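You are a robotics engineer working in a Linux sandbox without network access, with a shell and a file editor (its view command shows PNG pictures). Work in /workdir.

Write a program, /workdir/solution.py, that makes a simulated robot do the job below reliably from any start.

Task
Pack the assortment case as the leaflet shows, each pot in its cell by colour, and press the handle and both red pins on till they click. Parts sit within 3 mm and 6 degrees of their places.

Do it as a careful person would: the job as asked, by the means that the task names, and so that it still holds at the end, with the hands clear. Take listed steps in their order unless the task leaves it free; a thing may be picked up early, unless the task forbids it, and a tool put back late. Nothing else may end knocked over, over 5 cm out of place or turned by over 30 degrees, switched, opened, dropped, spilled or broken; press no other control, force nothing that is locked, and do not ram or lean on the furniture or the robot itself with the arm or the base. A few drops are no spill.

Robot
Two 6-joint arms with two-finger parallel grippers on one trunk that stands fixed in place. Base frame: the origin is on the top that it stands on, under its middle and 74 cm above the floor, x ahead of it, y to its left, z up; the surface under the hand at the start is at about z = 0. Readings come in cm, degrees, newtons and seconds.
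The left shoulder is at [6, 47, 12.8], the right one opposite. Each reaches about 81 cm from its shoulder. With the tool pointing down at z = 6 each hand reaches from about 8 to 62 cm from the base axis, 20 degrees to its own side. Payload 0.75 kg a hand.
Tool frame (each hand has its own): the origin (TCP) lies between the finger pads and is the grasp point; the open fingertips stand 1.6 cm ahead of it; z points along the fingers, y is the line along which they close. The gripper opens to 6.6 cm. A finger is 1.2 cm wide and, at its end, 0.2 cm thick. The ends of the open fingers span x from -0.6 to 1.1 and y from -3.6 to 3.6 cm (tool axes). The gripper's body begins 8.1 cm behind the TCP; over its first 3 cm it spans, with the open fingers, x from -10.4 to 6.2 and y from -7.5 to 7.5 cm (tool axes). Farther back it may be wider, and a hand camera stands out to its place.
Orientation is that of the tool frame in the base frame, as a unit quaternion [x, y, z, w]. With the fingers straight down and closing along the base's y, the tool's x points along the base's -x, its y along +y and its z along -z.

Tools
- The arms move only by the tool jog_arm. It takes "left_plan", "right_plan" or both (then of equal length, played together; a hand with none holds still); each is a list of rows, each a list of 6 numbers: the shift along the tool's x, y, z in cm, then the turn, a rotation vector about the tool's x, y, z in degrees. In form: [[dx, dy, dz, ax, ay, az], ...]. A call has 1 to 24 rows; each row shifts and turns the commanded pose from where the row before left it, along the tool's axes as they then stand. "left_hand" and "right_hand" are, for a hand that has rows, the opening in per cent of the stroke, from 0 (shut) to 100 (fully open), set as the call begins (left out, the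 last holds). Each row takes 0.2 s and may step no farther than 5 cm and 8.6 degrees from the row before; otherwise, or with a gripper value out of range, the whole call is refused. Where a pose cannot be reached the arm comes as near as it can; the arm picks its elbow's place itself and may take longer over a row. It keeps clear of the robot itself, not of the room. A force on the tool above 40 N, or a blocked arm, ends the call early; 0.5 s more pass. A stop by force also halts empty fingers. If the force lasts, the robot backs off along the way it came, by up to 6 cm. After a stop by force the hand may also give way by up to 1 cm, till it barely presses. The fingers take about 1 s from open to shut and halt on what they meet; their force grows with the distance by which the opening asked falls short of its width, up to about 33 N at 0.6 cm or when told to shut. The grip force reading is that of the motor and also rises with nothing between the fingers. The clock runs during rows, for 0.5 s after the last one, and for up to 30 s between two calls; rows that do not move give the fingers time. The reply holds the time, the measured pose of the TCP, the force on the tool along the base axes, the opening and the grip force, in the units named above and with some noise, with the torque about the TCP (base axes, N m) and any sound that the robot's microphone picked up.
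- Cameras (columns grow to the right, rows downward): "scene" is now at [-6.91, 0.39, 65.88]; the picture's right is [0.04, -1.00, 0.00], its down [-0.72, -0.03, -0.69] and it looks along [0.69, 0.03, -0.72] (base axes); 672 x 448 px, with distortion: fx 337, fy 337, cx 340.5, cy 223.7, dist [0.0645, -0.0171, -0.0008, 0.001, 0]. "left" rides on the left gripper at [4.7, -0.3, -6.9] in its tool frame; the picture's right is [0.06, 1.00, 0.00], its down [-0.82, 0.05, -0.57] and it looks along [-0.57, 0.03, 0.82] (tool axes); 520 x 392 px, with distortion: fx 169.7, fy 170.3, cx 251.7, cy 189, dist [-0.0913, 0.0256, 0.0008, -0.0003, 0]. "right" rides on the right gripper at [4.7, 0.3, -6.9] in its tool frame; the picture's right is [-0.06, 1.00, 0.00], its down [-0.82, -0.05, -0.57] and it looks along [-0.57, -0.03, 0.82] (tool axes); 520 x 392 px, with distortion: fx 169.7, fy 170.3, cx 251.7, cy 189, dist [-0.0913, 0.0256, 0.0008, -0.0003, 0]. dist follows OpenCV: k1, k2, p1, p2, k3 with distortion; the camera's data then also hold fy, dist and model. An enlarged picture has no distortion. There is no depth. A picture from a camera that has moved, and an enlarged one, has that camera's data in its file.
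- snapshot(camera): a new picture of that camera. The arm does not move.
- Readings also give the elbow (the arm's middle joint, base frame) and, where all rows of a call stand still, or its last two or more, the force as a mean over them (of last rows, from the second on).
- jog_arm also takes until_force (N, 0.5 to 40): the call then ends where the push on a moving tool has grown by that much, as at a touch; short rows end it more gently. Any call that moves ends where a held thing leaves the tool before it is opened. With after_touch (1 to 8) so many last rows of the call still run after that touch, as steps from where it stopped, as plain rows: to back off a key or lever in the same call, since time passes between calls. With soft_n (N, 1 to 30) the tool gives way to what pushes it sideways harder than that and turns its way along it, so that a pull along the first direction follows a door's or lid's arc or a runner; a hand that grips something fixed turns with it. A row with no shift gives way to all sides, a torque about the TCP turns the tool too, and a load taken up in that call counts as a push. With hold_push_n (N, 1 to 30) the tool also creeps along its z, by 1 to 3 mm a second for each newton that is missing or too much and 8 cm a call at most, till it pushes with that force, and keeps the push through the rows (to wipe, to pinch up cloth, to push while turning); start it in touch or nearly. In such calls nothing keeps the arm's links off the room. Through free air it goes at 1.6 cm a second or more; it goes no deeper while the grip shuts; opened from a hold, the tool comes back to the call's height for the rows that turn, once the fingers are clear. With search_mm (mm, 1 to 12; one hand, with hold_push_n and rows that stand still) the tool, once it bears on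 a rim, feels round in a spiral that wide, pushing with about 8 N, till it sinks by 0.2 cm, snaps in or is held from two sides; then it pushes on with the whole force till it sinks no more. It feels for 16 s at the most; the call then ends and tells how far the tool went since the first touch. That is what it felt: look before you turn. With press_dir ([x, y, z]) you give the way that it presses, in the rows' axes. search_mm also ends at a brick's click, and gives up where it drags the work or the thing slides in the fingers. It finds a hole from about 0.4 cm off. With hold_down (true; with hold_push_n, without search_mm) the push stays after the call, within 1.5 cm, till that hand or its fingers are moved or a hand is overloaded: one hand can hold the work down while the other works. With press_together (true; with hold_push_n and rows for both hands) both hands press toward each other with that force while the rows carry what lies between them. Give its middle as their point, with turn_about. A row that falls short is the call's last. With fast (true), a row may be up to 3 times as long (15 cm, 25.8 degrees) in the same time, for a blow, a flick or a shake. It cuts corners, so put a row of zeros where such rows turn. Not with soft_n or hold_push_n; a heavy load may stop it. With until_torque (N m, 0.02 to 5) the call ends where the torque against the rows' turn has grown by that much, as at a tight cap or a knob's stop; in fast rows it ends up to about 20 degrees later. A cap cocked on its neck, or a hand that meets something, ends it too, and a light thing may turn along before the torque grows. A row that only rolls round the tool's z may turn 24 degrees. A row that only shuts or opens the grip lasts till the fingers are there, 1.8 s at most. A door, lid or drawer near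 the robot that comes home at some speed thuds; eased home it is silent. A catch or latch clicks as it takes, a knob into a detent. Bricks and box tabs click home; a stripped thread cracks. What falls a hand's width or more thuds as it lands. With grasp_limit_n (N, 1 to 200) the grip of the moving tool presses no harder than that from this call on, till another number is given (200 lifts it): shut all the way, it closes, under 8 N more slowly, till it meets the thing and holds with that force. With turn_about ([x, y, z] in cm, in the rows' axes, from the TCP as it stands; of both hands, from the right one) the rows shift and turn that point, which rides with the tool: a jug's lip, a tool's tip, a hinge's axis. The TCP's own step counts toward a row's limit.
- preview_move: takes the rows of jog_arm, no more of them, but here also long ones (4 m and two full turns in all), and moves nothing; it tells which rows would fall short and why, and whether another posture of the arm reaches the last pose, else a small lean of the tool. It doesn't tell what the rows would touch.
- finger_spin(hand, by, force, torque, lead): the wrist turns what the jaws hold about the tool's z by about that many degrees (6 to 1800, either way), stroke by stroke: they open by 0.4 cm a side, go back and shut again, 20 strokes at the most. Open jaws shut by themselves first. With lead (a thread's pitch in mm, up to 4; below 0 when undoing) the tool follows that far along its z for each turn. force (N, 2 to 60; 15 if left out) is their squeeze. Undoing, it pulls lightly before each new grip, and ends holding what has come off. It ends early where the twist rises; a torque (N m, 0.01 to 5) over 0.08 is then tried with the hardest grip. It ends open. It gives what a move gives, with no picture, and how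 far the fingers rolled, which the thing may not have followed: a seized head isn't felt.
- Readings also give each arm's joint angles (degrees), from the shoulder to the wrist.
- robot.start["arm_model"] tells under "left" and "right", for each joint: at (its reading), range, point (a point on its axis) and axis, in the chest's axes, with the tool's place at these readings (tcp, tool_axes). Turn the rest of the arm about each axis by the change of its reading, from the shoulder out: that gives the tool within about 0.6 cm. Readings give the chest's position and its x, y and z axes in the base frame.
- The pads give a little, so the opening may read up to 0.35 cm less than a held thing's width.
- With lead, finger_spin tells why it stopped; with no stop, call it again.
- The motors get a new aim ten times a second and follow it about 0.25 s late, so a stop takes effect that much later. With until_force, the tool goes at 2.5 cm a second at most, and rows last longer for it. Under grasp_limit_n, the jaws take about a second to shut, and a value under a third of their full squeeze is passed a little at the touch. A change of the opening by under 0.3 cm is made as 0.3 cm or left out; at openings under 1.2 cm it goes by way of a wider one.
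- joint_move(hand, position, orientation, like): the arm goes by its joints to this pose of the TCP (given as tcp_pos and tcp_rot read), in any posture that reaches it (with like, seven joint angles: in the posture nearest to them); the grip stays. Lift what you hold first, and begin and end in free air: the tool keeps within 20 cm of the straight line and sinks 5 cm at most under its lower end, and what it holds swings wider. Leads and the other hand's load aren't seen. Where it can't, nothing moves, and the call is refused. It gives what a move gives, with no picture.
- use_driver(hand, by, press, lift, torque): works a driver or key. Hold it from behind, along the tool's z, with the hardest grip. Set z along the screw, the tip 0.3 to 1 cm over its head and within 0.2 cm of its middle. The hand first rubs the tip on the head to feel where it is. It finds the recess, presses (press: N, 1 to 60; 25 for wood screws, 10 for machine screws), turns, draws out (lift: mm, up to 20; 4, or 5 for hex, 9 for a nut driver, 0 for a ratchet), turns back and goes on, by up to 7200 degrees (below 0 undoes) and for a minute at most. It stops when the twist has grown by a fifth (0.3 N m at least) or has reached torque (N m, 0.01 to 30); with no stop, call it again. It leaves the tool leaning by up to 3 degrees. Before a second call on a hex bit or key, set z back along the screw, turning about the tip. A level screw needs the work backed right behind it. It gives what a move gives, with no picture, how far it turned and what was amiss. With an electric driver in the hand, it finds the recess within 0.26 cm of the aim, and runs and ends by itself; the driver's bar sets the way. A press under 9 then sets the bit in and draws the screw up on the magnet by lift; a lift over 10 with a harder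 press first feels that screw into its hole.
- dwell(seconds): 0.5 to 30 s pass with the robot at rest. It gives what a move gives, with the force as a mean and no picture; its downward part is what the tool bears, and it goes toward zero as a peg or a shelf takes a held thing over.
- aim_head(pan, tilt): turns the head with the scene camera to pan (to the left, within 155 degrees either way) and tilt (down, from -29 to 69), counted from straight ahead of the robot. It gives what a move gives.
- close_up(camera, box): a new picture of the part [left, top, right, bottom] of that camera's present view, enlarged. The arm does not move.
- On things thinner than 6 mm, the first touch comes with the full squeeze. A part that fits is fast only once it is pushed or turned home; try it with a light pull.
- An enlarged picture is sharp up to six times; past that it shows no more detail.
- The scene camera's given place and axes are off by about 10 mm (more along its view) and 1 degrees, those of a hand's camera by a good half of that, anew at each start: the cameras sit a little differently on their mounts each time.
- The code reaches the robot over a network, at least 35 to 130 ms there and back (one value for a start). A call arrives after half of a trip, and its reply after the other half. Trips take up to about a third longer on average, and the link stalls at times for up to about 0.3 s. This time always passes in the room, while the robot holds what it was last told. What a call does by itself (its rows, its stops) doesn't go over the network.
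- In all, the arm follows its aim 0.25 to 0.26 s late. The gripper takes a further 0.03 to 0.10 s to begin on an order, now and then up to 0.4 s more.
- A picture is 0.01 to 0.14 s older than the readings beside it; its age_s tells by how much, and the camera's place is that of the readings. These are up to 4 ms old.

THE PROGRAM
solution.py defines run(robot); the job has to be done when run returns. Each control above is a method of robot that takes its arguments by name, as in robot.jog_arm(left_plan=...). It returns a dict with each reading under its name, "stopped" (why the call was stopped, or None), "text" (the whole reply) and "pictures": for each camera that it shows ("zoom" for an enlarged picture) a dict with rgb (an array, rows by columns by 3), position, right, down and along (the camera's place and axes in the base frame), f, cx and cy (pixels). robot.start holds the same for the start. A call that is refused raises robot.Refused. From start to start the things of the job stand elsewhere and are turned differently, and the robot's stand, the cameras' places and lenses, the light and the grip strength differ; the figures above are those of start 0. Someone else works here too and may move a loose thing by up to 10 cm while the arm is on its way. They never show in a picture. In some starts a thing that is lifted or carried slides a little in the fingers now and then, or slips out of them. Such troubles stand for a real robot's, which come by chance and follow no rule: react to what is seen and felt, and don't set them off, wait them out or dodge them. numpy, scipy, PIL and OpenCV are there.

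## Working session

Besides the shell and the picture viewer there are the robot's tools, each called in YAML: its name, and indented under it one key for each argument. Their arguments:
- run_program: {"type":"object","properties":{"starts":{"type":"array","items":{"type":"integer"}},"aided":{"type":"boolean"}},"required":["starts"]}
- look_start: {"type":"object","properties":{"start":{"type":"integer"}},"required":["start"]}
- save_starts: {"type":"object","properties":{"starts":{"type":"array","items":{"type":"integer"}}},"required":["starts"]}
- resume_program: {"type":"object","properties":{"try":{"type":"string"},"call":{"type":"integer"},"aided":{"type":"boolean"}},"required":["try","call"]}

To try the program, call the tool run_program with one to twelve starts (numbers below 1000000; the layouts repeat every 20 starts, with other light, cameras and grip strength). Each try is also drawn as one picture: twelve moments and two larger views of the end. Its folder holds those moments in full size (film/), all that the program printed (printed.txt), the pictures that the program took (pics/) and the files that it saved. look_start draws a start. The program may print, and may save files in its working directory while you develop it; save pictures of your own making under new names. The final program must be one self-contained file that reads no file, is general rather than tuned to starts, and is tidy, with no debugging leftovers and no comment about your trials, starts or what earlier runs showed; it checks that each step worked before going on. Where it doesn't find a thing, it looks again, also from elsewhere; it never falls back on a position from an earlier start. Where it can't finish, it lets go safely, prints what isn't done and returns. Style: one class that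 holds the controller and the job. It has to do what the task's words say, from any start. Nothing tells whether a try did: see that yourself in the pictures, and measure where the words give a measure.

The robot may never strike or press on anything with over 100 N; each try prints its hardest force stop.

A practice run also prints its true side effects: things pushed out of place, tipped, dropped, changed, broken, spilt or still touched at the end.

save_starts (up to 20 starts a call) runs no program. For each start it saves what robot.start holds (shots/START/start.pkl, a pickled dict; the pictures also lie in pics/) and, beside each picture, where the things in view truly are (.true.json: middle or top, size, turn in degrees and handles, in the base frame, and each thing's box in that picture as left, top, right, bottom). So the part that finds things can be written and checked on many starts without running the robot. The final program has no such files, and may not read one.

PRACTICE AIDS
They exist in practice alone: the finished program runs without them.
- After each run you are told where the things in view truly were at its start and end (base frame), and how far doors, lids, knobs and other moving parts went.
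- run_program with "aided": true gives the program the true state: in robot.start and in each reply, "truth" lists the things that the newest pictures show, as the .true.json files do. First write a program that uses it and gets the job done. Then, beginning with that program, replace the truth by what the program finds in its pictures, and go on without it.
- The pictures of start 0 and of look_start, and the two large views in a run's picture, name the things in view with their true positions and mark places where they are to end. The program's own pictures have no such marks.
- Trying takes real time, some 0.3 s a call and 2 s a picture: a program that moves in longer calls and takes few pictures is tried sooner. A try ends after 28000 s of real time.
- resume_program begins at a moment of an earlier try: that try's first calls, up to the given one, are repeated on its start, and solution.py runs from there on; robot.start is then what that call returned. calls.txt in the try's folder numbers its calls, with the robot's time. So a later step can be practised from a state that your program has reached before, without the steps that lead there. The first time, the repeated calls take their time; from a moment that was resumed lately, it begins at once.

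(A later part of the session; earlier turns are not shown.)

```bash
cd /workdir; cat src/20_arm.py src/30_vision.py
```

```text
    # ------------------------------------------------------------------ kinematics

    def chain(self, hand, q):
        """The frame after each joint, in the base frame, for one row or many rows of joint angles."""
        frames = [pose(self.shoulder[hand])]
        for joint, (axis, length) in enumerate(zip(JOINT_AXES, self.lengths[hand])):
            frames.append(frames[-1] @ hinge(axis, q[..., joint], length))
        return frames[1:]

    def solve(self, hand, T):
        """The joint angles, elbow up and wrist bent forward, for tool poses in the base frame."""
        _, upper, fore, _, _, tool = self.lengths[hand]
        x, y, z = np.moveaxis(T[..., :3, 3] - tool * T[..., :3, 2] - self.shoulder[hand], -1, 0)
        bend = np.arccos(np.clip((x * x + y * y + z * z - upper ** 2 - fore ** 2) / (2 * upper * fore), -1, 1))
        lean = np.arctan2(np.hypot(x, y), z) - np.arctan2(fore * np.sin(bend), upper + fore * np.cos(bend))
        W = np.swapaxes(hinge(2, np.arctan2(y, x), 0) @ hinge(1, lean + bend, 0), -1, -2) @ T
        return np.stack([np.arctan2(y, x), lean, bend, np.arctan2(W[..., 1, 2], W[..., 0, 2]),
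                         np.arccos(np.clip(W[..., 2, 2], -1, 1)), np.arctan2(W[..., 2, 1], -W[..., 2, 0])], -1)

    def torques(self, hand, q, force=None):
        """The joint torques that carry the arm's weight or, given a force, make the pads exert it."""
        frames = self.chain(hand, q)
        elbow, wrist, tool = (frames[k][..., :3, 3] for k in (1, 2, 5))
        loads = [(2, elbow, 8.3 * Z), (3, wrist, 6.4 * Z), (6, (wrist + tool) / 2, 8.3 * Z)]
        if force is not None:
            loads = [(6, tool + frames[5][..., :3, :3] @ PAD, force)]
        result = np.zeros(np.shape(q))
        for joint, pivot in enumerate([self.shoulder[hand]] * 2 + [elbow] + [wrist] * 3):
            for carriers, point, push in loads:
                if joint < carriers:
                    moment = np.cross(point - pivot, push) / 100
                    result[..., joint] += (moment * frames[joint][..., :3, JOINT_AXES[joint]]).sum(-1)
        return result

    def nearness(self, hand, q):
        """How much of the error seen in the hand's last picture still holds at other joint angles."""
        return np.exp(-np.linalg.norm(q - self.last_seen[hand], axis=-1, keepdims=True) / 0.8)

    def joint_error(self, hand, q, errors):
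        return errors[6:12] + errors[12:18] * self.torques(hand, q) + errors[24:] * self.nearness(hand, q)

    def true_chain(self, hand, q, errors=None):
        """Where the elbow, wrist and tool truly are in the kit frame when the joints read q."""
        errors = self.errors[hand] if errors is None else errors
        base = self.where("base") @ nudge(errors[:6])
        frames = self.chain(hand, q + self.joint_error(hand, q, errors))
        return base @ frames[1], base @ frames[2], base @ frames[5] @ nudge(errors[18:24])

    def joints_for(self, hand, T):
        """The joint readings at which the tool truly has the given poses."""
        errors = self.errors[hand]
        base = self.where("base") @ nudge(errors[:6])
        q = true = self.solve(hand, inverse(base) @ np.asarray(T) @ inverse(nudge(errors[18:24])))
        for _ in range(2):
            q = true - self.joint_error(hand, q, errors)
        return q

    def expect(self, hand):
        """How the tool's pose depends on the arm's unknowns, and the covariance that they give it."""
        q, errors, doubt = self.q[hand], self.errors[hand], self.error_doubt[hand]
        fade = np.r_[np.ones(24), np.full(6, self.nearness(hand, q)[0])]
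        errors *= fade
        doubt *= np.outer(fade, fade)
        doubt += np.diag((1 - fade ** 2) * ARM_DOUBT ** 2)
        self.last_seen[hand], T = q, self.where(hand)
        slopes = np.array([gap(T, self.true_chain(hand, q, errors + 1e-5 * e)[2]) for e in np.eye(30)]).T / 1e-5
        return slopes, slopes @ doubt @ slopes.T + spread(0.01, 0.03) ** 2

    def learn(self, hand, slopes, before, after, twist):
        """Kalman update of the arm's unknowns from a picture that moved the tool by a twist."""
        gain = self.error_doubt[hand] @ slopes.T @ np.linalg.inv(before)
        self.errors[hand] += gain @ twist
        self.error_doubt[hand] -= gain @ (before - after) @ gain.T
        self.draw_arm(hand)

    def draw_arm(self, hand):
        for name, T in zip((f"{hand} upper arm", f"{hand} forearm", hand), self.true_chain(hand, self.q[hand])):
            self.place(name, T)
        for side in SIDES:
            self.place(f"{hand} finger {side}", pose(side * self.opening[hand] / 2 * Y), hand)

    # ------------------------------------------------------------------ motion

    def note(self, reply):
        """Takes in the readings of a reply."""
        self.reply = reply
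        self.clicked |= "click" in reply.get("text", "").lower()
        for hand in HANDS:
            T = pose(reply[f"{hand}_tcp_pos"], Rotation.from_quat(reply[f"{hand}_tcp_rot"]).as_matrix())
            self.q[hand], self.opening[hand] = self.solve(hand, T), reply[f"{hand}_grip_width"]
            self.draw_arm(hand)

    def lag_terms(self, hand, q, way):
        """A joint trails its command by a constant, by its sag under load and by its friction."""
        return np.stack([np.ones(np.shape(q)), self.torques(hand, q) / STIFFNESS, way * FRICTION], -1)

    def send(self, hand, commands, **options):
        """Plays rows of commanded joint angles.  Returns whether they ran without a stop."""
        poses = [self.command[hand]]
        for T in self.chain(hand, np.array(commands))[5]:
            start, (far, angle) = poses[-1], apart(poses[-1], T)
            count = int(max(far / 4.8, angle / 8.4)) + 1
            poses += [start @ nudge(gap(start, T) * (k + 1) / count) for k in range(count)]
        rows = [(gap(A, B) * np.r_[1, 1, 1, np.degrees([1, 1, 1])]).tolist() for A, B in zip(poses, poses[1:])]
        for first in range(0, len(rows), 24):
            self.note(self.robot.jog_arm(**{f"{hand}_plan": rows[first:first + 24]}, **options))
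            if self.reply["stopped"]:
                self.command[hand], self.in_step[hand] = self.resting_command(hand), False
                return False
        self.command[hand] = poses[-1]
        return True

    def resting_command(self, hand):
        q = self.q[hand]
        return self.chain(hand, q + (self.lag_terms(hand, q, np.zeros(6)) * self.lag[hand]).sum(-1))[5]

    def get_in_step(self, hand):
        """Gives the arm an absolute command, so that later rows start from a known one."""
        T = self.resting_command(hand)
        base_rotation = Rotation.from_matrix(T[:3, :3]).as_quat()
        try:
            self.note(self.robot.joint_move(hand=hand, position=T[:3, 3].tolist(), orientation=base_rotation.tolist(),
                                            like=list(self.reply[f"{hand}_joint angles"])))
            self.command[hand], self.in_step[hand] = T, True
        except self.robot.Refused:
            pass

    def follow(self, hand, path, free=True, **options):
        """Leads the joints along a path, ahead by their lag, which is learnt from moves in free air."""
        path = np.vstack([path, path[-1]])
        held, way, ways = self.q[hand], np.zeros(6), []
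        for q in path:
            moves = np.abs(q - held) > 0.2 * FRICTION
            way, held = np.where(moves, np.sign(q - held), way), np.where(moves, q, held)
            ways.append(way)
        terms = self.lag_terms(hand, path, np.array(ways))
        commands = path + (terms * self.lag[hand]).sum(-1)
        travel = np.minimum(np.linalg.norm(path[-1] - self.q[hand]), 1)
        done = self.send(hand, commands, **options)
        for joint in np.flatnonzero(way) if done and free else ():
            doubt, term = self.lag_doubt[hand][joint], terms[-1, joint]
            doubt[0, 0] += FRICTION[joint] ** 2 * (0.01 + 0.04 * travel)
            gain = doubt @ term / (term @ doubt @ term + np.radians(0.12) ** 2)
            self.lag[hand][joint] += gain * np.clip(path[-1, joint] - self.q[hand][joint], -0.02, 0.02)
            doubt -= np.outer(gain, term @ doubt)
        return done

    @staticmethod
    def eased(steps):
        """Shares of a way, in about that many rows, that start and end gently."""
        t = np.linspace(0, 1, int(steps * 1.5) + 3)[1:]
        return t * t * (3 - 2 * t)

    def glide(self, hand, T, pace=1.0, **options):
        """Moves the tool in a straight line, at about pace cm a row."""
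        start = self.where(hand)
        far, angle = apart(start, T)
        poses = [start @ nudge(gap(start, T) * share) for share in self.eased(max(far, angle / 3) / pace)]
        return self.follow(hand, self.joints_for(hand, poses), **options)

    def settle(self, hand, T, tolerance=0.07):
        """Brings the tool to within a tolerance of a pose, across; the last bit by the wrist alone."""
        for _ in range(5):
            here, goal = self.where(hand), self.joints_for(hand, T)
            error = np.r_[T[:3, 3] - here[:3, 3], here[:3, :3] @ gap(here, T)[3:]]
            near = abs(error[2]) < 0.25 and np.degrees(np.linalg.norm(error[3:])) < 1.3
            if near and np.hypot(*error[:2]) < tolerance and np.degrees(abs(error[5])) < 6 * tolerance:
                return
            if near and np.hypot(*error[:2]) < 0.25:
                weights = np.array([1, 1, 0.2, 2, 2, 8])
                moves = [gap(here, self.true_chain(hand, self.q[hand] + 1e-4 * e)[2]) / 1e-4 for e in np.eye(6)[3:]]
                slopes = block_diag(here[:3, :3], here[:3, :3]) @ np.transpose(moves)
                goal = self.q[hand] + np.r_[0, 0, 0, np.linalg.lstsq(slopes * weights[:, None], error * weights, None)[0]]
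            self.follow(hand, [goal])
            tolerance *= 1.15

    def bear_down(self, hand, q, newtons):
        """Makes the pads push straight down at about the joint angles q."""
        ahead = self.torques(hand, q, -newtons * Z) / STIFFNESS
        return self.follow(hand, [q + ahead * share for share in (0.7, 0.85, 1, 1)], free=False)

    def relax(self, hand):
        """Takes the strain off the arm where it stands."""
        for _ in range(2):
            self.follow(hand, [self.q[hand]], free=False)

    def grip(self, hand, opening):
        share = float(np.clip(opening / FULL_OPENING, 0, 1))
        self.note(self.robot.jog_arm(**{f"{hand}_plan": [[0.0] * 6], f"{hand}_hand": 100 * share}))

    # ------------------------------------------------------------------ the world model

    def place(self, name, T, parent=None, solids=None):
        """Puts a named frame at a pose in its parent, and gives it a shape if solids are named."""
        self.frames[name] = (parent, T)
        if solids is not None:
            self.shapes[name] = self.prepare(solids)

    def where(self, name):
        parent, T = self.frames[name]
        return T if parent is None else self.where(parent) @ T

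    def rides_on(self, name, other):
        return name is not None and (name == other or self.rides_on(self.frames[name][0], other))

    @staticmethod
    def prepare(solids):
        """Works out the faces of blocks and rods and a dense set of points along their edges."""
        solids = sorted(solids, key=lambda solid: solid[0])
        planes, rods, edges, hull = [], [], [], []

        def add(points, along, first, second, length):
            n = len(points)
            stretch = len(edges) * 32 + (np.arange(n) * np.ceil(length / 4) // n)
            if material != "blind" and length < 100:
                parts = [np.broadcast_to(v, (n, 3)) for v in (points, along, first, second)]
                edges.append(np.column_stack(parts + [np.full(n, rounding), np.full(n, index),
                                                      stretch, np.full(n, length / n)]))

        for index, (kind, size, material, rounding) in enumerate(solids):
            if kind == "block":
                cube, faces = size.reshape(2, 2, 2, 3), {}
                for axis, side in itertools.product(range(3), range(2)):
                    a, b, c, d = np.take(cube, side, axis).reshape(4, 3)
                    normal, middle = unit(np.cross(d - a, c - b)), (a + b + c + d) / 4
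                    normal = normal * np.sign(normal @ (middle - size.mean(0)))
                    faces[axis, side] = np.r_[normal, normal @ middle]
                planes.append(list(faces.values()))
                for (i, j), s, t in itertools.product(((0, 1), (0, 2), (1, 2)), range(2), range(2)):
                    a, b = np.take(np.take(cube, t, j), s, i)
                    length = np.linalg.norm(b - a)
                    n = int(min(length, 100) / 0.08) + 1
                    points = a + np.outer((np.arange(n) + 0.5) / n, b - a)
                    add(points, unit(b - a), faces[i, s][:3], faces[j, t][:3], length)
                hull += list(size)
            else:
                x, y, low, high, radius = size
                rods.append(np.r_[size, material == "blind"])
                n = int(radius * 20) + 4
                for (z, side), quarter in itertools.product(((low, -1), (high, 1)), range(4)):
                    angle = (quarter + np.arange(n) / n) * np.pi / 2
                    out = np.column_stack([np.cos(angle), np.sin(angle), 0 * angle])
                    add([x, y, z] + radius * out, np.cross(Z, out), side * Z, out, radius * np.pi / 2)
                hull += list(box((x - radius, x + radius), (y - radius, y + radius), (low, high), "")[1])
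        middle, half = (np.max(hull, 0) + np.min(hull, 0)) / 2, np.ptp(hull, axis=0) / 2
        return {"solids": solids, "planes": np.array(planes, np.float32).reshape(-1, 6, 4),
                "rods": np.array(rods).reshape(-1, 6), "edges": np.vstack(edges + [np.zeros((0, 16))]),
                "materials": np.array([MATERIALS.index(solid[2]) for solid in solids]),
                "middle": middle, "half": half, "radius": np.linalg.norm(hull - middle, axis=1).max()}

    @staticmethod
    def pierce(shape, eye, rays):
        """Where rays enter each solid of a shape: distances (inf for a miss) and face normals."""
        rays = np.where(np.abs(rays) < 1e-9, 1e-9, rays)
        planes, rods = shape["planes"], shape["rods"]
        slope = planes[:, :, :3] @ rays.T.astype(np.float32)
        slope[slope == 0] = 1e-9
        cross = (planes[:, :, 3] - planes[:, :, :3] @ eye.astype(np.float32))[:, :, None] / slope
        entries = np.where(slope < 0, cross, -np.inf)
        enter, leave = entries.max(1), np.where(slope > 0, cross, np.inf).min(1)
        normals = np.take_along_axis(planes[:, :, :3], entries.argmax(1)[:, :, None], 1)
        offset = eye[:2] - rods[:, :2]
        a, b = (rays[:, :2] ** 2).sum(1), offset @ rays[:, :2].T
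        room = b * b - a * ((offset ** 2).sum(1) - rods[:, 4] ** 2)[:, None]
        root = np.sqrt(np.maximum(room, 0))
        caps = (rods[:, 2:4, None] - eye[2]) / rays[:, 2]
        wall = (-b - root) / a
        radial = (offset[:, None] + wall[:, :, None] * rays[:, :2]) / rods[:, 4, None, None]
        radial = np.concatenate([radial, 0 * wall[:, :, None]], 2)
        facing = np.where((wall > caps.min(1))[:, :, None], radial, -np.sign(rays[:, 2:]) * Z)
        enter = np.vstack([enter, np.maximum(wall, caps.min(1))])
        leave = np.vstack([leave, np.minimum((-b + root) / a, caps.max(1))])
        return np.where((enter < leave) & (enter > 0), enter, np.inf), np.vstack([normals, facing])

    def render(self, picture, pixels):
        """Casts rays through pixels: the solid each meets, its material, colour, veil of glass and depth."""
        C, n = self.where(picture["frame"]), len(pixels)
        rays = self.rays(picture, pixels)
        depth, tint = np.full(n, np.inf), np.full(n, np.inf)
        solid, material, up = np.full(n, -1), np.full(n, BLIND), np.zeros(n)
        for number, (name, shape) in enumerate(self.shapes.items()):
            T = self.where(name)
            toward = carry(T, shape["middle"]) - C[:3, 3]
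            near = np.flatnonzero(toward @ toward - np.maximum(rays @ toward, 0) ** 2 < shape["radius"] ** 2)
            if not len(near):
                continue
            reach, normals = self.pierce(shape, carry(inverse(T), C[:3, 3]), rays[near] @ T[:3, :3])
            clear = shape["materials"] == GLASS
            tint[near] = np.minimum(tint[near], reach[clear].min(0, initial=np.inf))
            reach[clear] = np.inf
            first, column = reach.argmin(0), np.arange(len(near))
            closer = reach[first, column] < depth[near]
            hit, first, column = near[closer], first[closer], column[closer]
            depth[hit], solid[hit] = reach[first, column], number * 1000 + first
            material[hit], up[hit] = shape["materials"][first], normals[first, column] @ T[2, :3]
        colour = PALETTE[material] * (0.6 + 0.4 * np.maximum(up, 0))[:, None]
        tinted = tint < depth
        colour[tinted] = 0.65 * colour[tinted] + 0.35 * PALETTE[GLASS]
        return solid, material, colour, tinted, depth

    # ------------------------------------------------------------------ fitting the model to pictures

    def project(self, picture, points):
        p = carry(inverse(self.where(picture["frame"])), points)
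        return p[..., :2] / np.maximum(p[..., 2:], 1e-3) * picture["f"] + picture["centre"]

    def rays(self, picture, pixels):
        flat = (np.atleast_2d(pixels) - picture["centre"]) / picture["f"]
        return unit(np.column_stack([flat, np.ones(len(flat))])) @ self.where(picture["frame"])[:3, :3].T

    def outline(self, name, eye):
        """Edge points of a shape that face the eye: place, direction, solid, stretch and spacing."""
        shape, T = self.shapes[name], self.where(name)
        eye, E = carry(inverse(T), eye), shape["edges"]
        view = unit(E[:, :3] - eye)
        first, second = (E[:, 6:9] * view).sum(1) < 0, (E[:, 9:12] * view).sum(1) < 0
        corner, rim = E[:, 6:9] + E[:, 9:12], unit(np.cross(E[:, 3:6], view))
        out = np.where((first & second)[:, None], unit(corner), rim * np.sign((rim * corner).sum(1))[:, None])
        rows = [np.column_stack([E[:, :3] + E[:, 12:13] * (out - corner), E[:, 3:6], E[:, 13:]])[first | second]]
        for k, (x, y, low, high, radius, blind) in enumerate(shape["rods"]):
            distance, n = np.hypot(eye[0] - x, eye[1] - y), int((high - low) / 0.08)
            for side in (-1, 1) if distance > radius and n and not blind else ():
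                angle = np.arctan2(eye[1] - y, eye[0] - x) + side * np.arccos(radius / distance)
                row = [x + radius * np.cos(angle), y + radius * np.sin(angle), low, 0, 0, 1,
                       len(shape["planes"]) + k, -4 * k - 2 + side, 0.08]
                rows.append(row + np.outer(np.arange(n) + 0.5, np.eye(9)[2] * (high - low) / n))
        rows = np.vstack(rows)
        return carry(T, rows[:, :3]), rows[:, 3:6] @ T[:3, :3].T, rows[:, 6].astype(int), rows[:, 7], rows[:, 8]

    def probes(self, picture, names):
        """The model's edge points that the picture should show, with the colour step across each."""
        C, size = self.where(picture["frame"]), np.array(picture["rgb"].shape[1::-1])
        found = []
        for name in names:
            number = list(self.shapes).index(name)
            points, along, solid, stretch, spacing = self.outline(name, C[:3, 3])
            pixels = self.project(picture, points)
            run = (self.project(picture, points + 0.01 * along) - pixels) * 100
            _, which, counts = np.unique(stretch, return_inverse=True, return_counts=True)
            covered = np.linalg.norm(run, axis=1) * spacing
            pitch = np.clip(covered * counts[which] / 7, 2 if name in self.parts else 4, 7)
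            keep = np.arange(len(points)) * 0.618034 % 1 < covered / pitch
            keep &= ((pixels > 4) & (pixels < size - 5)).all(1) & ((points - C[:3, 3]) @ C[:3, 2] > 2)
            material = self.shapes[name]["materials"][solid]
            firm = ~np.isin(material, (GLASS, JAR)) | (solid < len(self.shapes[name]["planes"]))
            found.append(np.column_stack([points, pixels, unit(run) @ [[0, 1], [-1, 0]], number * 1000 + solid,
                                          number * 1e6 + stretch, material, firm])[keep])
        F = np.vstack(found)
        pixels, normals, own = F[:, 3:5], F[:, 5:7], F[:, 7].astype(int)
        solid, material, colour, tinted, _ = (v.reshape(2, len(F), *v.shape[1:]) for v in self.render(
            picture, np.vstack([pixels - 1.2 * normals, pixels + 1.2 * normals])))
        step = tone(colour[1]) - tone(colour[0])
        seen = np.where(F[:, 9] == GLASS, tinted[0] != tinted[1], (solid == own).any(0))
        seen &= (material != BLIND).all(0) & (np.linalg.norm(step, axis=1) > 0.1)
        return {"points": F[seen, :3], "pixels": pixels[seen], "normals": normals[seen], "step": step[seen],
                "solid": own[seen], "stretch": F[seen, 8], "firm": F[seen, 10] > 0}

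    @staticmethod
    def edge_hits(picture, probes, reach):
        """The best few picture edges across each probe: their offsets in pixels and their worth."""
        normals, expected = probes["normals"], probes["step"]
        half = int(reach.max()) + 4
        line = probes["pixels"][:, None] + np.arange(-half, half + 1)[:, None] * normals[:, None]
        along = (normals @ [[0, 1], [-1, 0]])[:, None]
        profile = sum(cv2.remap(picture["rgb"], (line + k * along).astype(np.float32), None, cv2.INTER_LINEAR,
                                borderMode=cv2.BORDER_REPLICATE) for k in (-1.5, 0, 1.5)) / 3
        profile = cv2.GaussianBlur(profile, (5, 1), 0.8)
        sharp = np.linalg.norm(profile[:, 3:-1] - profile[:, 1:-3], axis=2)
        step = tone(profile[:, 5:-1]) - tone(profile[:, 1:-5])
        agree = np.maximum((step * unit(expected)[:, None]).sum(2), 0)
        worth = (agree / (np.linalg.norm(step, axis=2) + 1e-6)) ** 2
        worth *= np.minimum(agree / (0.5 * np.linalg.norm(expected, axis=1))[:, None], 1) ** 2
        before, peak, after = sharp[:, :-2], sharp[:, 1:-1], sharp[:, 2:]
        offsets = np.arange(3 - half, half - 2) + np.clip(
            (after - before) / np.maximum(2 * (2 * peak - before - after), 1e-6), -0.5, 0.5)
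        worth *= (peak >= before) & (peak > after) & (np.abs(offsets) < reach[:, None])
        best = np.argsort(-worth, 1)[:, :4]
        return np.take_along_axis(offsets, best, 1), np.take_along_axis(worth, best, 1)

    def sensitivity(self, picture, probes, free):
        """How far each probe moves across its edge, in pixels, per twist of each free frame."""
        C, points, normals = self.where(picture["frame"]), probes["points"], probes["normals"]
        p = carry(inverse(C), points)
        slope = np.column_stack([normals, -(normals * p[:, :2]).sum(1) / p[:, 2]]) * picture["f"] / p[:, 2:]
        slope, columns = slope @ C[:3, :3].T, []
        for frame in free:
            T = self.where(frame)
            moves = np.array([self.rides_on(name, frame) for name in self.shapes], float)
            sign = moves[probes["solid"] // 1000] - self.rides_on(picture["frame"], frame)
            local = slope @ T[:3, :3] * sign[:, None]
            columns += [local, np.cross(carry(inverse(T), points), local)]
        return np.hstack(columns), picture["f"] / p[:, 2]

    def fit(self, pictures, names, free):
        """Moves the free frames till the edges of the named shapes lie on those in the pictures.

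        free maps each frame to a square root of its pose's covariance.  Returns these roots as they
        are afterwards, and for each shape how many of its edge points matched, and out of how many.
        """
        starts = {frame: self.frames[frame][1] for frame in free}
        root = block_diag(*free.values())
        state, identity = np.zeros(root.shape[1]), np.eye(root.shape[1])
        information, result = identity, {name: np.zeros(2) for name in names}
        tries = int(np.clip(80 * np.linalg.norm(root), 24, 90))
        for looseness, count in ((1.0, tries), (0.15, 4), (0.0, 1)):
            rows = []
            for picture in pictures:
                probes = self.probes(picture, names)
                if len(probes["solid"]):
                    J, scale = self.sensitivity(picture, probes, free)
                    A = J @ root
                    reach = np.minimum(3 * looseness * np.linalg.norm(A, axis=1), 70) + 4
                    _, stretch, counts = np.unique(probes["stretch"], return_inverse=True, return_counts=True)
                    share = 1 / (1 + counts[stretch] * (0.15 + (0.02 * scale) ** 2))
                    rows.append((A, *self.edge_hits(picture, probes, reach), share, scale,
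                                 np.where(probes["firm"], probes["solid"] // 1000, -1)))
            if not rows:
                break
            A, offsets, worth, share, scale, owner = (np.concatenate(column) for column in zip(*rows))
            sway, blur = np.linalg.norm(A, axis=1) * looseness, np.hypot(0.8, 0.025 * scale)
            guesses = self.random.normal(size=(count, len(state))) * looseness
            guesses[0] = 0
            for heat in (0.5, 0.35, 0.25, 0.17, 0.11, 0.07, 0.04, 0.02, 0, 0):
                width = np.hypot(blur, heat * sway)
                miss = offsets - (guesses @ A.T)[:, :, None]
                belief = worth * np.exp(-0.5 * (miss / width[:, None]) ** 2)
                total = belief.sum(2) + 1e-9
                weight = total / (total + 0.15) * share * (blur / width) ** 2 / 0.4
                matrices = identity + (A.T * weight[:, None]) @ A
                pull = (weight * (belief * miss).sum(2) / total) @ A - state - guesses
                guesses = guesses + np.linalg.solve(matrices, pull[:, :, None])[:, :, 0]
            best = np.argmax(np.log1p(total / 0.15) @ np.sqrt(share) - 0.5 * ((state + guesses) ** 2).sum(1))
            state, information = state + guesses[best], matrices[best]
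            for frame, twist in zip(free, (root @ state).reshape(-1, 6)):
                self.frames[frame] = (self.frames[frame][0], starts[frame] @ nudge(twist))
            for name in names:
                matched = total[best][owner == list(self.shapes).index(name)] > 0.2
                result[name] = np.array([matched.sum(), len(matched)])
        after = root @ np.linalg.cholesky(np.linalg.inv(information))
        roots = {frame: np.linalg.qr(after[6 * k:6 * k + 6].T, "r").T for k, frame in enumerate(free)}
        return roots, result
```

```bash
cd /workdir; cat src/40_look.py src/45_search.py
```

```text
    # ------------------------------------------------------------------ looking

    @staticmethod
    def camera_pose(view):
        axes = Rotation.from_matrix(np.array([view["right"], view["down"], view["along"]]).T)
        return pose(view["position"], axes.as_matrix())

    def picture(self, camera, point=None, width=20.0):
        """A new picture without distortion; given a point, an enlarged one of that width around it."""
        frame, (f, centre, size) = f"{camera} camera", self.lenses[camera]
        if point is None:
            view = self.robot.snapshot(camera=camera)["pictures"][camera]
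        else:
            p = carry(inverse(self.where(frame)), point)
            half = size * np.clip(f * width / max(p[2], 1) / size[0], 1 / 6, 1) / 2
            middle = np.clip(p[:2] / max(p[2], 1) * f + centre, half, size - half)
            corners = np.r_[middle - half, middle + half].round().astype(int).tolist()
            view = self.robot.close_up(camera=camera, box=corners)["pictures"]["zoom"]
        rgb = np.ascontiguousarray(view["rgb"])
        if view.get("dist") is not None:
            lens = np.array([[view["f"], 0, view["cx"]], [0, view["fy"], view["cy"]], [0, 0, 1]])
            plain = np.array([[view["f"], 0, view["cx"]], [0, view["f"], view["cy"]], [0, 0, 1]])
            rgb = cv2.undistort(rgb, lens, np.array(view["dist"], float), None, plain)
        return {"rgb": rgb.astype(np.float32), "f": view["f"], "centre": np.array([view["cx"], view["cy"]]),
                "frame": frame, "read": self.camera_pose(view)}

    def flatten(self, picture, T, xs, ys):
        """Samples a picture on a grid in the x-y plane of a pose."""
        grid = np.stack([*np.meshgrid(xs, ys, indexing="ij"), np.zeros((len(xs), len(ys)))], -1)
        pixels = self.project(picture, carry(T, grid)).astype(np.float32)
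        return cv2.remap(picture["rgb"], pixels, None, cv2.INTER_LINEAR, borderMode=cv2.BORDER_REPLICATE)

    def landmarks(self):
        """The shapes whose places are known well enough to steer by."""
        sure = [name for name, kind in self.parts.items() if "lid" not in kind and name not in self.held.values()
                and np.linalg.norm(self.doubt[name][:3]) < 0.2]
        return ["board", "case"] + sure

    @staticmethod
    def share(match, names):
        """The share of some shapes' edge points that were found; a few points alone count for little."""
        found, sought = sum(match[name] for name in names)
        return found / max(sought, 24)

    def look(self, hand, parts=(), scene=False):
        """Fits the hand and some parts to the hand's picture, and to the scene camera's if asked.

        Returns those of the parts that were seen; the others keep their poses.
        """
        pictures = [self.picture(hand)]
        self.q[hand] = self.solve(hand, pictures[0]["read"] @ inverse(self.mount[hand]))
        self.draw_arm(hand)
        if scene:
            pictures.append(self.picture("scene", self.middle(parts[0]), 2 * self.shapes[parts[0]]["radius"] + 12))
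        slopes, before = self.expect(hand)
        names = [name for name in self.landmarks() if name not in parts] + list(parts)
        fixed = [name for name in names if name != self.held[hand]]
        frames, start = dict(self.frames), self.where(hand)
        for slack in (1, 9):
            free = {hand: np.linalg.cholesky(before * slack), "case": self.doubt["case"]}
            free.update({name: self.doubt[name] for name in parts})
            roots, match = self.fit(pictures, names, free)
            if self.share(match, fixed) > 0.45:
                self.error_doubt[hand] *= slack
                self.learn(hand, slopes, before * slack, roots[hand] @ roots[hand].T, gap(start, self.where(hand)))
                break
            self.frames = dict(frames)
        else:
            self.error_doubt[hand][24:, 24:] += np.diag(ARM_DOUBT[24:] ** 2)
            roots, match = self.fit(pictures, list(parts), {name: self.doubt[name] for name in parts}) if parts else ({}, {})
        seen = [name for name in parts if self.share(match, [name]) > 0.45]
        for name in parts:
            if name in seen:
                self.doubt[name] = widen(roots[name], spread(0.03, 0.2))
            else:
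                self.frames[name] = frames[name]
        return seen

    def middle(self, name):
        return carry(self.where(name), self.shapes[name]["middle"])

    def add_part(self, kind, T, doubt):
        name = next(name for name in (f"{kind} {k}" for k in itertools.count(1)) if name not in self.parts)
        self.parts[name], self.doubt[name] = kind, doubt
        self.place(name, T, None, KINDS[kind].solids)
        return name

    def drop_part(self, name):
        for table in (self.parts, self.doubt, self.frames, self.shapes):
            table.pop(name)

    # ------------------------------------------------------------------ finding the kit

    def find_kit(self):
        """Matches a drawing of the board to the scene picture, and sets the kit frame on it."""
        self.place("board", pose(), None, BOARD)
        self.place("case", pose(), None, CASE)
        self.place("lid", KINDS["lid"].homes[0], None, KINDS["lid"].solids)
        self.doubt["case"] = spread((0.06, 0.06, 0.01), (0.05, 0.05, 0.3))
        arms = {name: self.shapes.pop(name) for name in list(self.shapes) if name.startswith(HANDS)}
        self.place("overhead", pose((6, 0, 1000), np.column_stack([Y, X, -Z])))
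        rows, columns = np.mgrid[:64, :156]
        overhead = {"frame": "overhead", "f": 2000, "centre": np.array([78, 32])}
        drawing = self.render(overhead, np.column_stack([columns.ravel(), rows.ravel()]))[2].reshape(64, 156, 3)
        self.shapes.pop("lid")
        self.shapes.update(arms)
        picture, best = self.picture("scene"), (-1, None)
        self.place("scene camera", picture["read"], "base")
        for yaw in range(-24, 25, 2):
            T, xs, ys = pose(1.2 * Z, about(Z, yaw)), np.arange(0, 75, 0.5), np.arange(-75, 75, 0.5)
            flat = self.flatten(picture, self.where("base") @ T, xs, ys)
            scores = cv2.matchTemplate(*(np.float32(tone(im)) for im in (flat, drawing)), cv2.TM_CCOEFF_NORMED)
            _, score, _, (j, i) = cv2.minMaxLoc(scores)
            best = max(best, (score, T @ pose((xs[i + 20], ys[j + 78], -1.2))), key=lambda pair: pair[0])
        self.place("base", inverse(best[1]))
        self.note(self.reply)
        _, match = self.fit([picture], ["board", "case"], {"scene camera": spread(1.5, 1.2)})
        if best[0] < 0.4 or self.share(match, ["board", "case"]) < 0.3:
            raise Trouble("the kit is not in sight")
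        self.place("neighbour", pose(), None, NEIGHBOUR)

    def sharpen_scene_camera(self):
        pictures = [self.picture("scene", (6, y, 2), 40) for y in (24, 0, -24)]
        free = {"scene camera": spread(0.7, 0.6), "case": self.doubt["case"]}
        self.fit(pictures, ["board", "case"], free)

    def find_camera_mount(self, hand):
        """Finds where the hand's camera truly sits, from the fingers' edges at two openings."""
        camera, doubt = f"{hand} camera", spread(0.6, 0.5)
        for opening in (FULL_OPENING, 2.5):
            self.grip(hand, opening)
            fingers = [f"{hand} finger {side}" for side in SIDES]
            picture = self.picture(hand, carry(self.where(hand), PAD), 16)
            doubt = widen(self.fit([picture], fingers, {camera: doubt})[0][camera], spread(0.02, 0.05))

    def read_leaflet(self):
        """Finds the leaflet by its view from above, and returns the colours of the cells in it."""
        picture, step = self.picture("scene", (26, 0, 8), 70), 0.1
        plane = pose((25, 0, LEAFLET_HEIGHT), LEAFLET_LEAN)
        xs, ys = np.arange(-16, 16, step), np.arange(-36, 36, step)
        flat = tone(self.flatten(picture, plane, xs, ys))
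        flat -= np.median(flat[flat[..., 0] > np.percentile(flat[..., 0], 80)], axis=0)
        u, v = np.mgrid[-40:41, -70:71] * step
        discs = [np.hypot(u - x, v - y) for x, y in LEAFLET_DISCS]
        drawing = np.dstack([-0.4 * ((abs(u) < 3.45) & (abs(v) < 6.45)), 0.7 * (np.min(discs, 0) < 1)])
        features = np.dstack([flat[..., 0], np.hypot(flat[..., 1], flat[..., 2])])
        _, score, _, (j, i) = cv2.minMaxLoc(cv2.matchTemplate(np.float32(features), np.float32(drawing), cv2.TM_CCOEFF_NORMED))
        hues = [np.median(flat[i:i + 81, j:j + 141, 1:][disc < 0.6], axis=0) for disc in discs]
        likeness = unit(hues) @ unit(tone(np.array([COLOURS[colour] for colour in CAPS]))[:, 1:]).T
        if score < 0.5 or likeness.max(1).min() < 0.8:
            raise Trouble("the leaflet cannot be read")
        eye = self.where("scene camera")[:3, 3]
        sight = carry(plane, (xs[i + 40], ys[j + 70], 0)) - eye
        self.place("leaflet", pose(eye + sight * (LEAFLET_HEIGHT - eye[2]) / sight[2], LEAFLET_LEAN), None, LEAFLET)
        return [CAPS[k] for k in likeness.argmax(1)]

    # ------------------------------------------------------------------ searching for parts

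    def evidence(self, picture):
        """On a coarse grid of pixels: depth, and for each material whether it shows where the model has none."""
        small = cv2.resize(picture["rgb"], None, fx=0.5, fy=0.5, interpolation=cv2.INTER_AREA)
        pixels = np.dstack(np.indices(small.shape[:2])[::-1]) * 2 + 0.5
        _, material, colour, _, depth = (v.reshape(*small.shape[:2], *v.shape[1:])
                                         for v in self.render(picture, pixels.reshape(-1, 2)))
        seen, expected = tone(small), tone(colour)
        ground = np.isin(material, [MATERIALS.index("table"), MATERIALS.index("board")])
        seen -= np.median((seen - expected)[ground], axis=0) if ground.any() else 0
        light = np.where(ground, np.clip((seen - expected)[..., 0], -0.3, 0.3), 0)
        seen[..., 0] -= cv2.medianBlur(np.uint8(light * 400 + 128), 61) / 400 - 0.32
        odd = np.where(material == BLIND, np.linalg.norm(seen[..., 1:], axis=2), np.linalg.norm(seen - expected, axis=2))
        miss = np.linalg.norm(seen[:, :, None] - tone(PALETTE), axis=3)
        for k, strength in itertools.product(map(MATERIALS.index, CAPS), (0.65, 1.3)):
            shade = tone(PALETTE[k]) * (1, strength, strength)
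            miss[..., k] = np.minimum(miss[..., k], np.linalg.norm((seen - shade) * (0.5, 1, 1), axis=2))
        votes = np.where((miss < odd[..., None]) & (miss < miss.min(2, keepdims=True) + 0.12), 1.0, -1.0)
        grain = cv2.morphologyEx(seen[..., 0], cv2.MORPH_GRADIENT, np.ones((3, 3)))
        votes[..., JAR], votes[..., GLASS] = np.where(np.maximum(odd, grain * 1.5) > 0.1, 0.5, -0.5), 0
        specks = cv2.morphologyEx(seen[..., 0], cv2.MORPH_BLACKHAT, np.ones((13, 13))) > 0.08
        votes[..., MATERIALS.index("case")] = np.where(specks & (np.linalg.norm(seen[..., 1:], axis=2) < 0.25), 1, -1)
        votes[(material == BLIND) & (odd < 0.5)] = 0
        for known in np.unique(material):
            votes[cv2.dilate(np.uint8(material == known), np.ones((3, 3))) > 0, known] = 0
        return {"rays": self.rays(picture, pixels.reshape(-1, 2)).reshape(small.shape), "depth": depth, "votes": votes}

    def support(self, picture, evidence, shape, T):
        """The sum of the votes for a shape at a pose, and how many pixels could have voted for it."""
        corners = carry(T, shape["middle"] + shape["half"] * list(itertools.product(SIDES, repeat=3)))
        pixels = np.clip(self.project(picture, corners) / 2, 0, 2000).astype(int)
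        window = np.s_[pixels[:, 1].min():pixels[:, 1].max() + 1, pixels[:, 0].min():pixels[:, 0].max() + 1]
        rays, eye = evidence["rays"][window].reshape(-1, 3), self.where(picture["frame"])[:3, 3]
        reach = self.pierce(shape, carry(inverse(T), eye), rays @ T[:3, :3])[0]
        reach[shape["materials"] == GLASS] = np.inf
        shown = np.flatnonzero(reach.min(0) < evidence["depth"][window].ravel())
        materials = shape["materials"][reach.argmin(0)[shown]]
        return evidence["votes"][window].reshape(-1, len(MATERIALS))[shown, materials].sum(), (materials != JAR).sum()

    def relief(self):
        """Heights of all that a part could lie on, on a half-centimetre grid about the kit frame."""
        shapes, rows = self.shapes, np.dstack(np.indices((200, 260))[::-1]).reshape(-1, 2)
        self.shapes = {name: shape for name, shape in shapes.items() if not any(
            self.rides_on(name, hand) or name.startswith(hand) for hand in HANDS) and name != "leaflet"}
        depth = self.render({"frame": "overhead", "f": 2000, "centre": np.array([130, 100])}, rows)[4]
        self.shapes = shapes
        return 1000 - depth.reshape(200, 260) / np.sqrt(1 + ((rows - (130, 100)) ** 2).sum(1) / 4e6).reshape(200, 260)

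    def lying_poses(self, kind, shape, eye, ray, relief):
        """Poses in which a part could rest with its anchor on a line of sight."""
        poses, step = [], 15 if shape["radius"] < 8 else 5
        points = shape["edges"][::8, :3] - kind.anchor
        for rest in kind.rests:
            for yaw in range(0, 360, step) if kind.turns == 2 or abs(rest[2, 2]) < 0.99 else [0]:
                R, height = about(Z, yaw) @ rest[:3, :3], 3.0
                for _ in range(3):
                    anchor = eye + ray * (height - eye[2]) / ray[2]
                    spots = anchor + points @ R.T
                    cells = np.clip(np.round((spots[:, :2] - (6, 0)) * 2 + (100, 130)).astype(int), 0, (199, 259))
                    height += np.percentile(relief[cells[:, 0], cells[:, 1]] - spots[:, 2], 90)
                anchor = eye + ray * (height - eye[2]) / ray[2]
                if height < 9 and -28 < anchor[0] < 34 and -45 < anchor[1] < 55:
                    poses.append(pose(anchor - R @ kind.anchor, R))
        return poses

    def try_pose(self, kind, T, doubt, picture, evidence):
        """Fits a new part from a pose.  Returns a score, which is 0 if it does not match, and its pose."""
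        name = self.add_part(kind, T, doubt)
        match = self.fit([picture], [name], {name: doubt})[1]
        T, shape = self.where(name), self.shapes[name]
        self.drop_part(name)
        votes, area = self.support(picture, evidence, shape, T)
        share, vivid = self.share(match, [name]), KINDS[kind].colour in CAPS
        sound = share > 0.5 and votes > 0.4 * area or share > 0.58 and not vivid
        return sound * (max(votes, 0) + 4 * match[name][0]), T

    def spot_at_home(self, kind, picture, evidence):
        """The pose of one more part of a kind that a picture shows in its rack."""
        model, shape = KINDS[kind], self.prepare(KINDS[kind].solids)
        for T in model.homes:
            votes, area = self.support(picture, evidence, shape, T)
            free = all(np.linalg.norm(self.where(name)[:3, 3] - T[:3, 3]) > 1.5 for name in self.parts)
            if free and area and (votes > 0.2 * area or model.colour not in CAPS):
                score, fitted = self.try_pose(kind, T, spread((0.15, 0.15, 0.05), 1.5), picture, evidence)
                if score and apart(T, fitted)[0] < 0.5:
                    return fitted

    def spot_loose(self, kind, picture, evidence):
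        """The pose of one more part of a kind that a picture shows, wherever it lies."""
        model, shape = KINDS[kind], self.prepare(KINDS[kind].solids)
        mask = np.uint8(evidence["votes"][..., MATERIALS.index(model.colour)] > 0)
        _, _, stats, centres = cv2.connectedComponentsWithStats(cv2.morphologyEx(mask, cv2.MORPH_OPEN, np.ones((2, 2))))
        eye, relief, guesses = self.where(picture["frame"])[:3, 3], self.relief(), []
        rays = self.rays(picture, centres * 2 - 0.5)
        misfit = np.abs(np.log(stats[:, 4] * (2 * eye[2] / rays[:, 2] / picture["f"]) ** 2 / model.area + 1e-9))
        for blob in np.argsort(misfit)[:12]:
            if blob and rays[blob, 2] < -0.2 and misfit[blob] < 1.8:
                poses = self.lying_poses(model, shape, eye, rays[blob], relief)
                guesses += [(self.support(picture, evidence, shape, T)[0], T) for T in poses]
        distinct = []
        for votes, T in sorted(guesses, key=lambda pair: -pair[0]):
            if votes > 0 and len(distinct) < 8 and all(np.any(np.array(apart(T, other)) > (3, 20)) for other in distinct):
                distinct.append(T)
        fits = [self.try_pose(kind, T, self.resting_doubt(kind, T), picture, evidence) for T in distinct]
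        score, T = max(fits, key=lambda pair: pair[0], default=(0, None))
        return T if score else None

    @staticmethod
    def resting_doubt(kind, T):
        """How far a part that was put down somehow may be from a guessed pose."""
        level = T[2, 2] > 0.99
        root = spread((0.6, 0.6, 0.3), (2, 2, 8) if level else 8)
        middle = T[:3, :3] @ KINDS[kind].anchor
        root[:3, 3:] = np.cross(np.eye(3), middle) @ root[3:, 3:]
        return block_diag(T[:3, :3].T, T[:3, :3].T) @ root

    def missing(self):
        return list((self.kit - Counter(self.parts.values())).elements())

    def gather(self, pictures):
        """Adds to the model the missing parts that some pictures show: first those in the racks."""
        for picture in pictures:
            evidence = self.evidence(picture)
            for kind in self.missing():
                T = self.spot_at_home(kind, picture, evidence)
                if T is not None:
                    self.add_part(kind, T, spread(0.1, 1))
        for picture in pictures:
            for kind in self.missing():
                T = self.spot_loose(kind, picture, self.evidence(picture))
                if T is not None and picture["frame"] == "scene camera":
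                    closer = self.picture("scene", carry(T, KINDS[kind].anchor), 30)
                    T = self.spot_loose(kind, closer, self.evidence(closer))
                if T is not None:
                    self.add_part(kind, T, self.resting_doubt(kind, T))

    def search(self, kind=None):
        """Looks for missing parts with the scene camera; for one of the given kind, also with the hands."""
        for hand in HANDS:
            self.park(hand)
        self.gather([self.picture("scene", (4, y, 0), 58) for y in (-28, 28, 0)])
        if kind in self.missing():
            self.gather([self.picture("scene")])
        for x, y in ((8, 28), (8, -28), (4, 8), (4, -8), (-12, 18), (-12, -18)):
            if kind not in self.missing():
                return
            hand = HANDS[y < 0]
            self.travel(hand, self.viewpoint(hand, pose((x, y, 0)), 18), FULL_OPENING)
            self.look(hand)
            self.gather([self.picture(hand)])
            self.park(hand)
```

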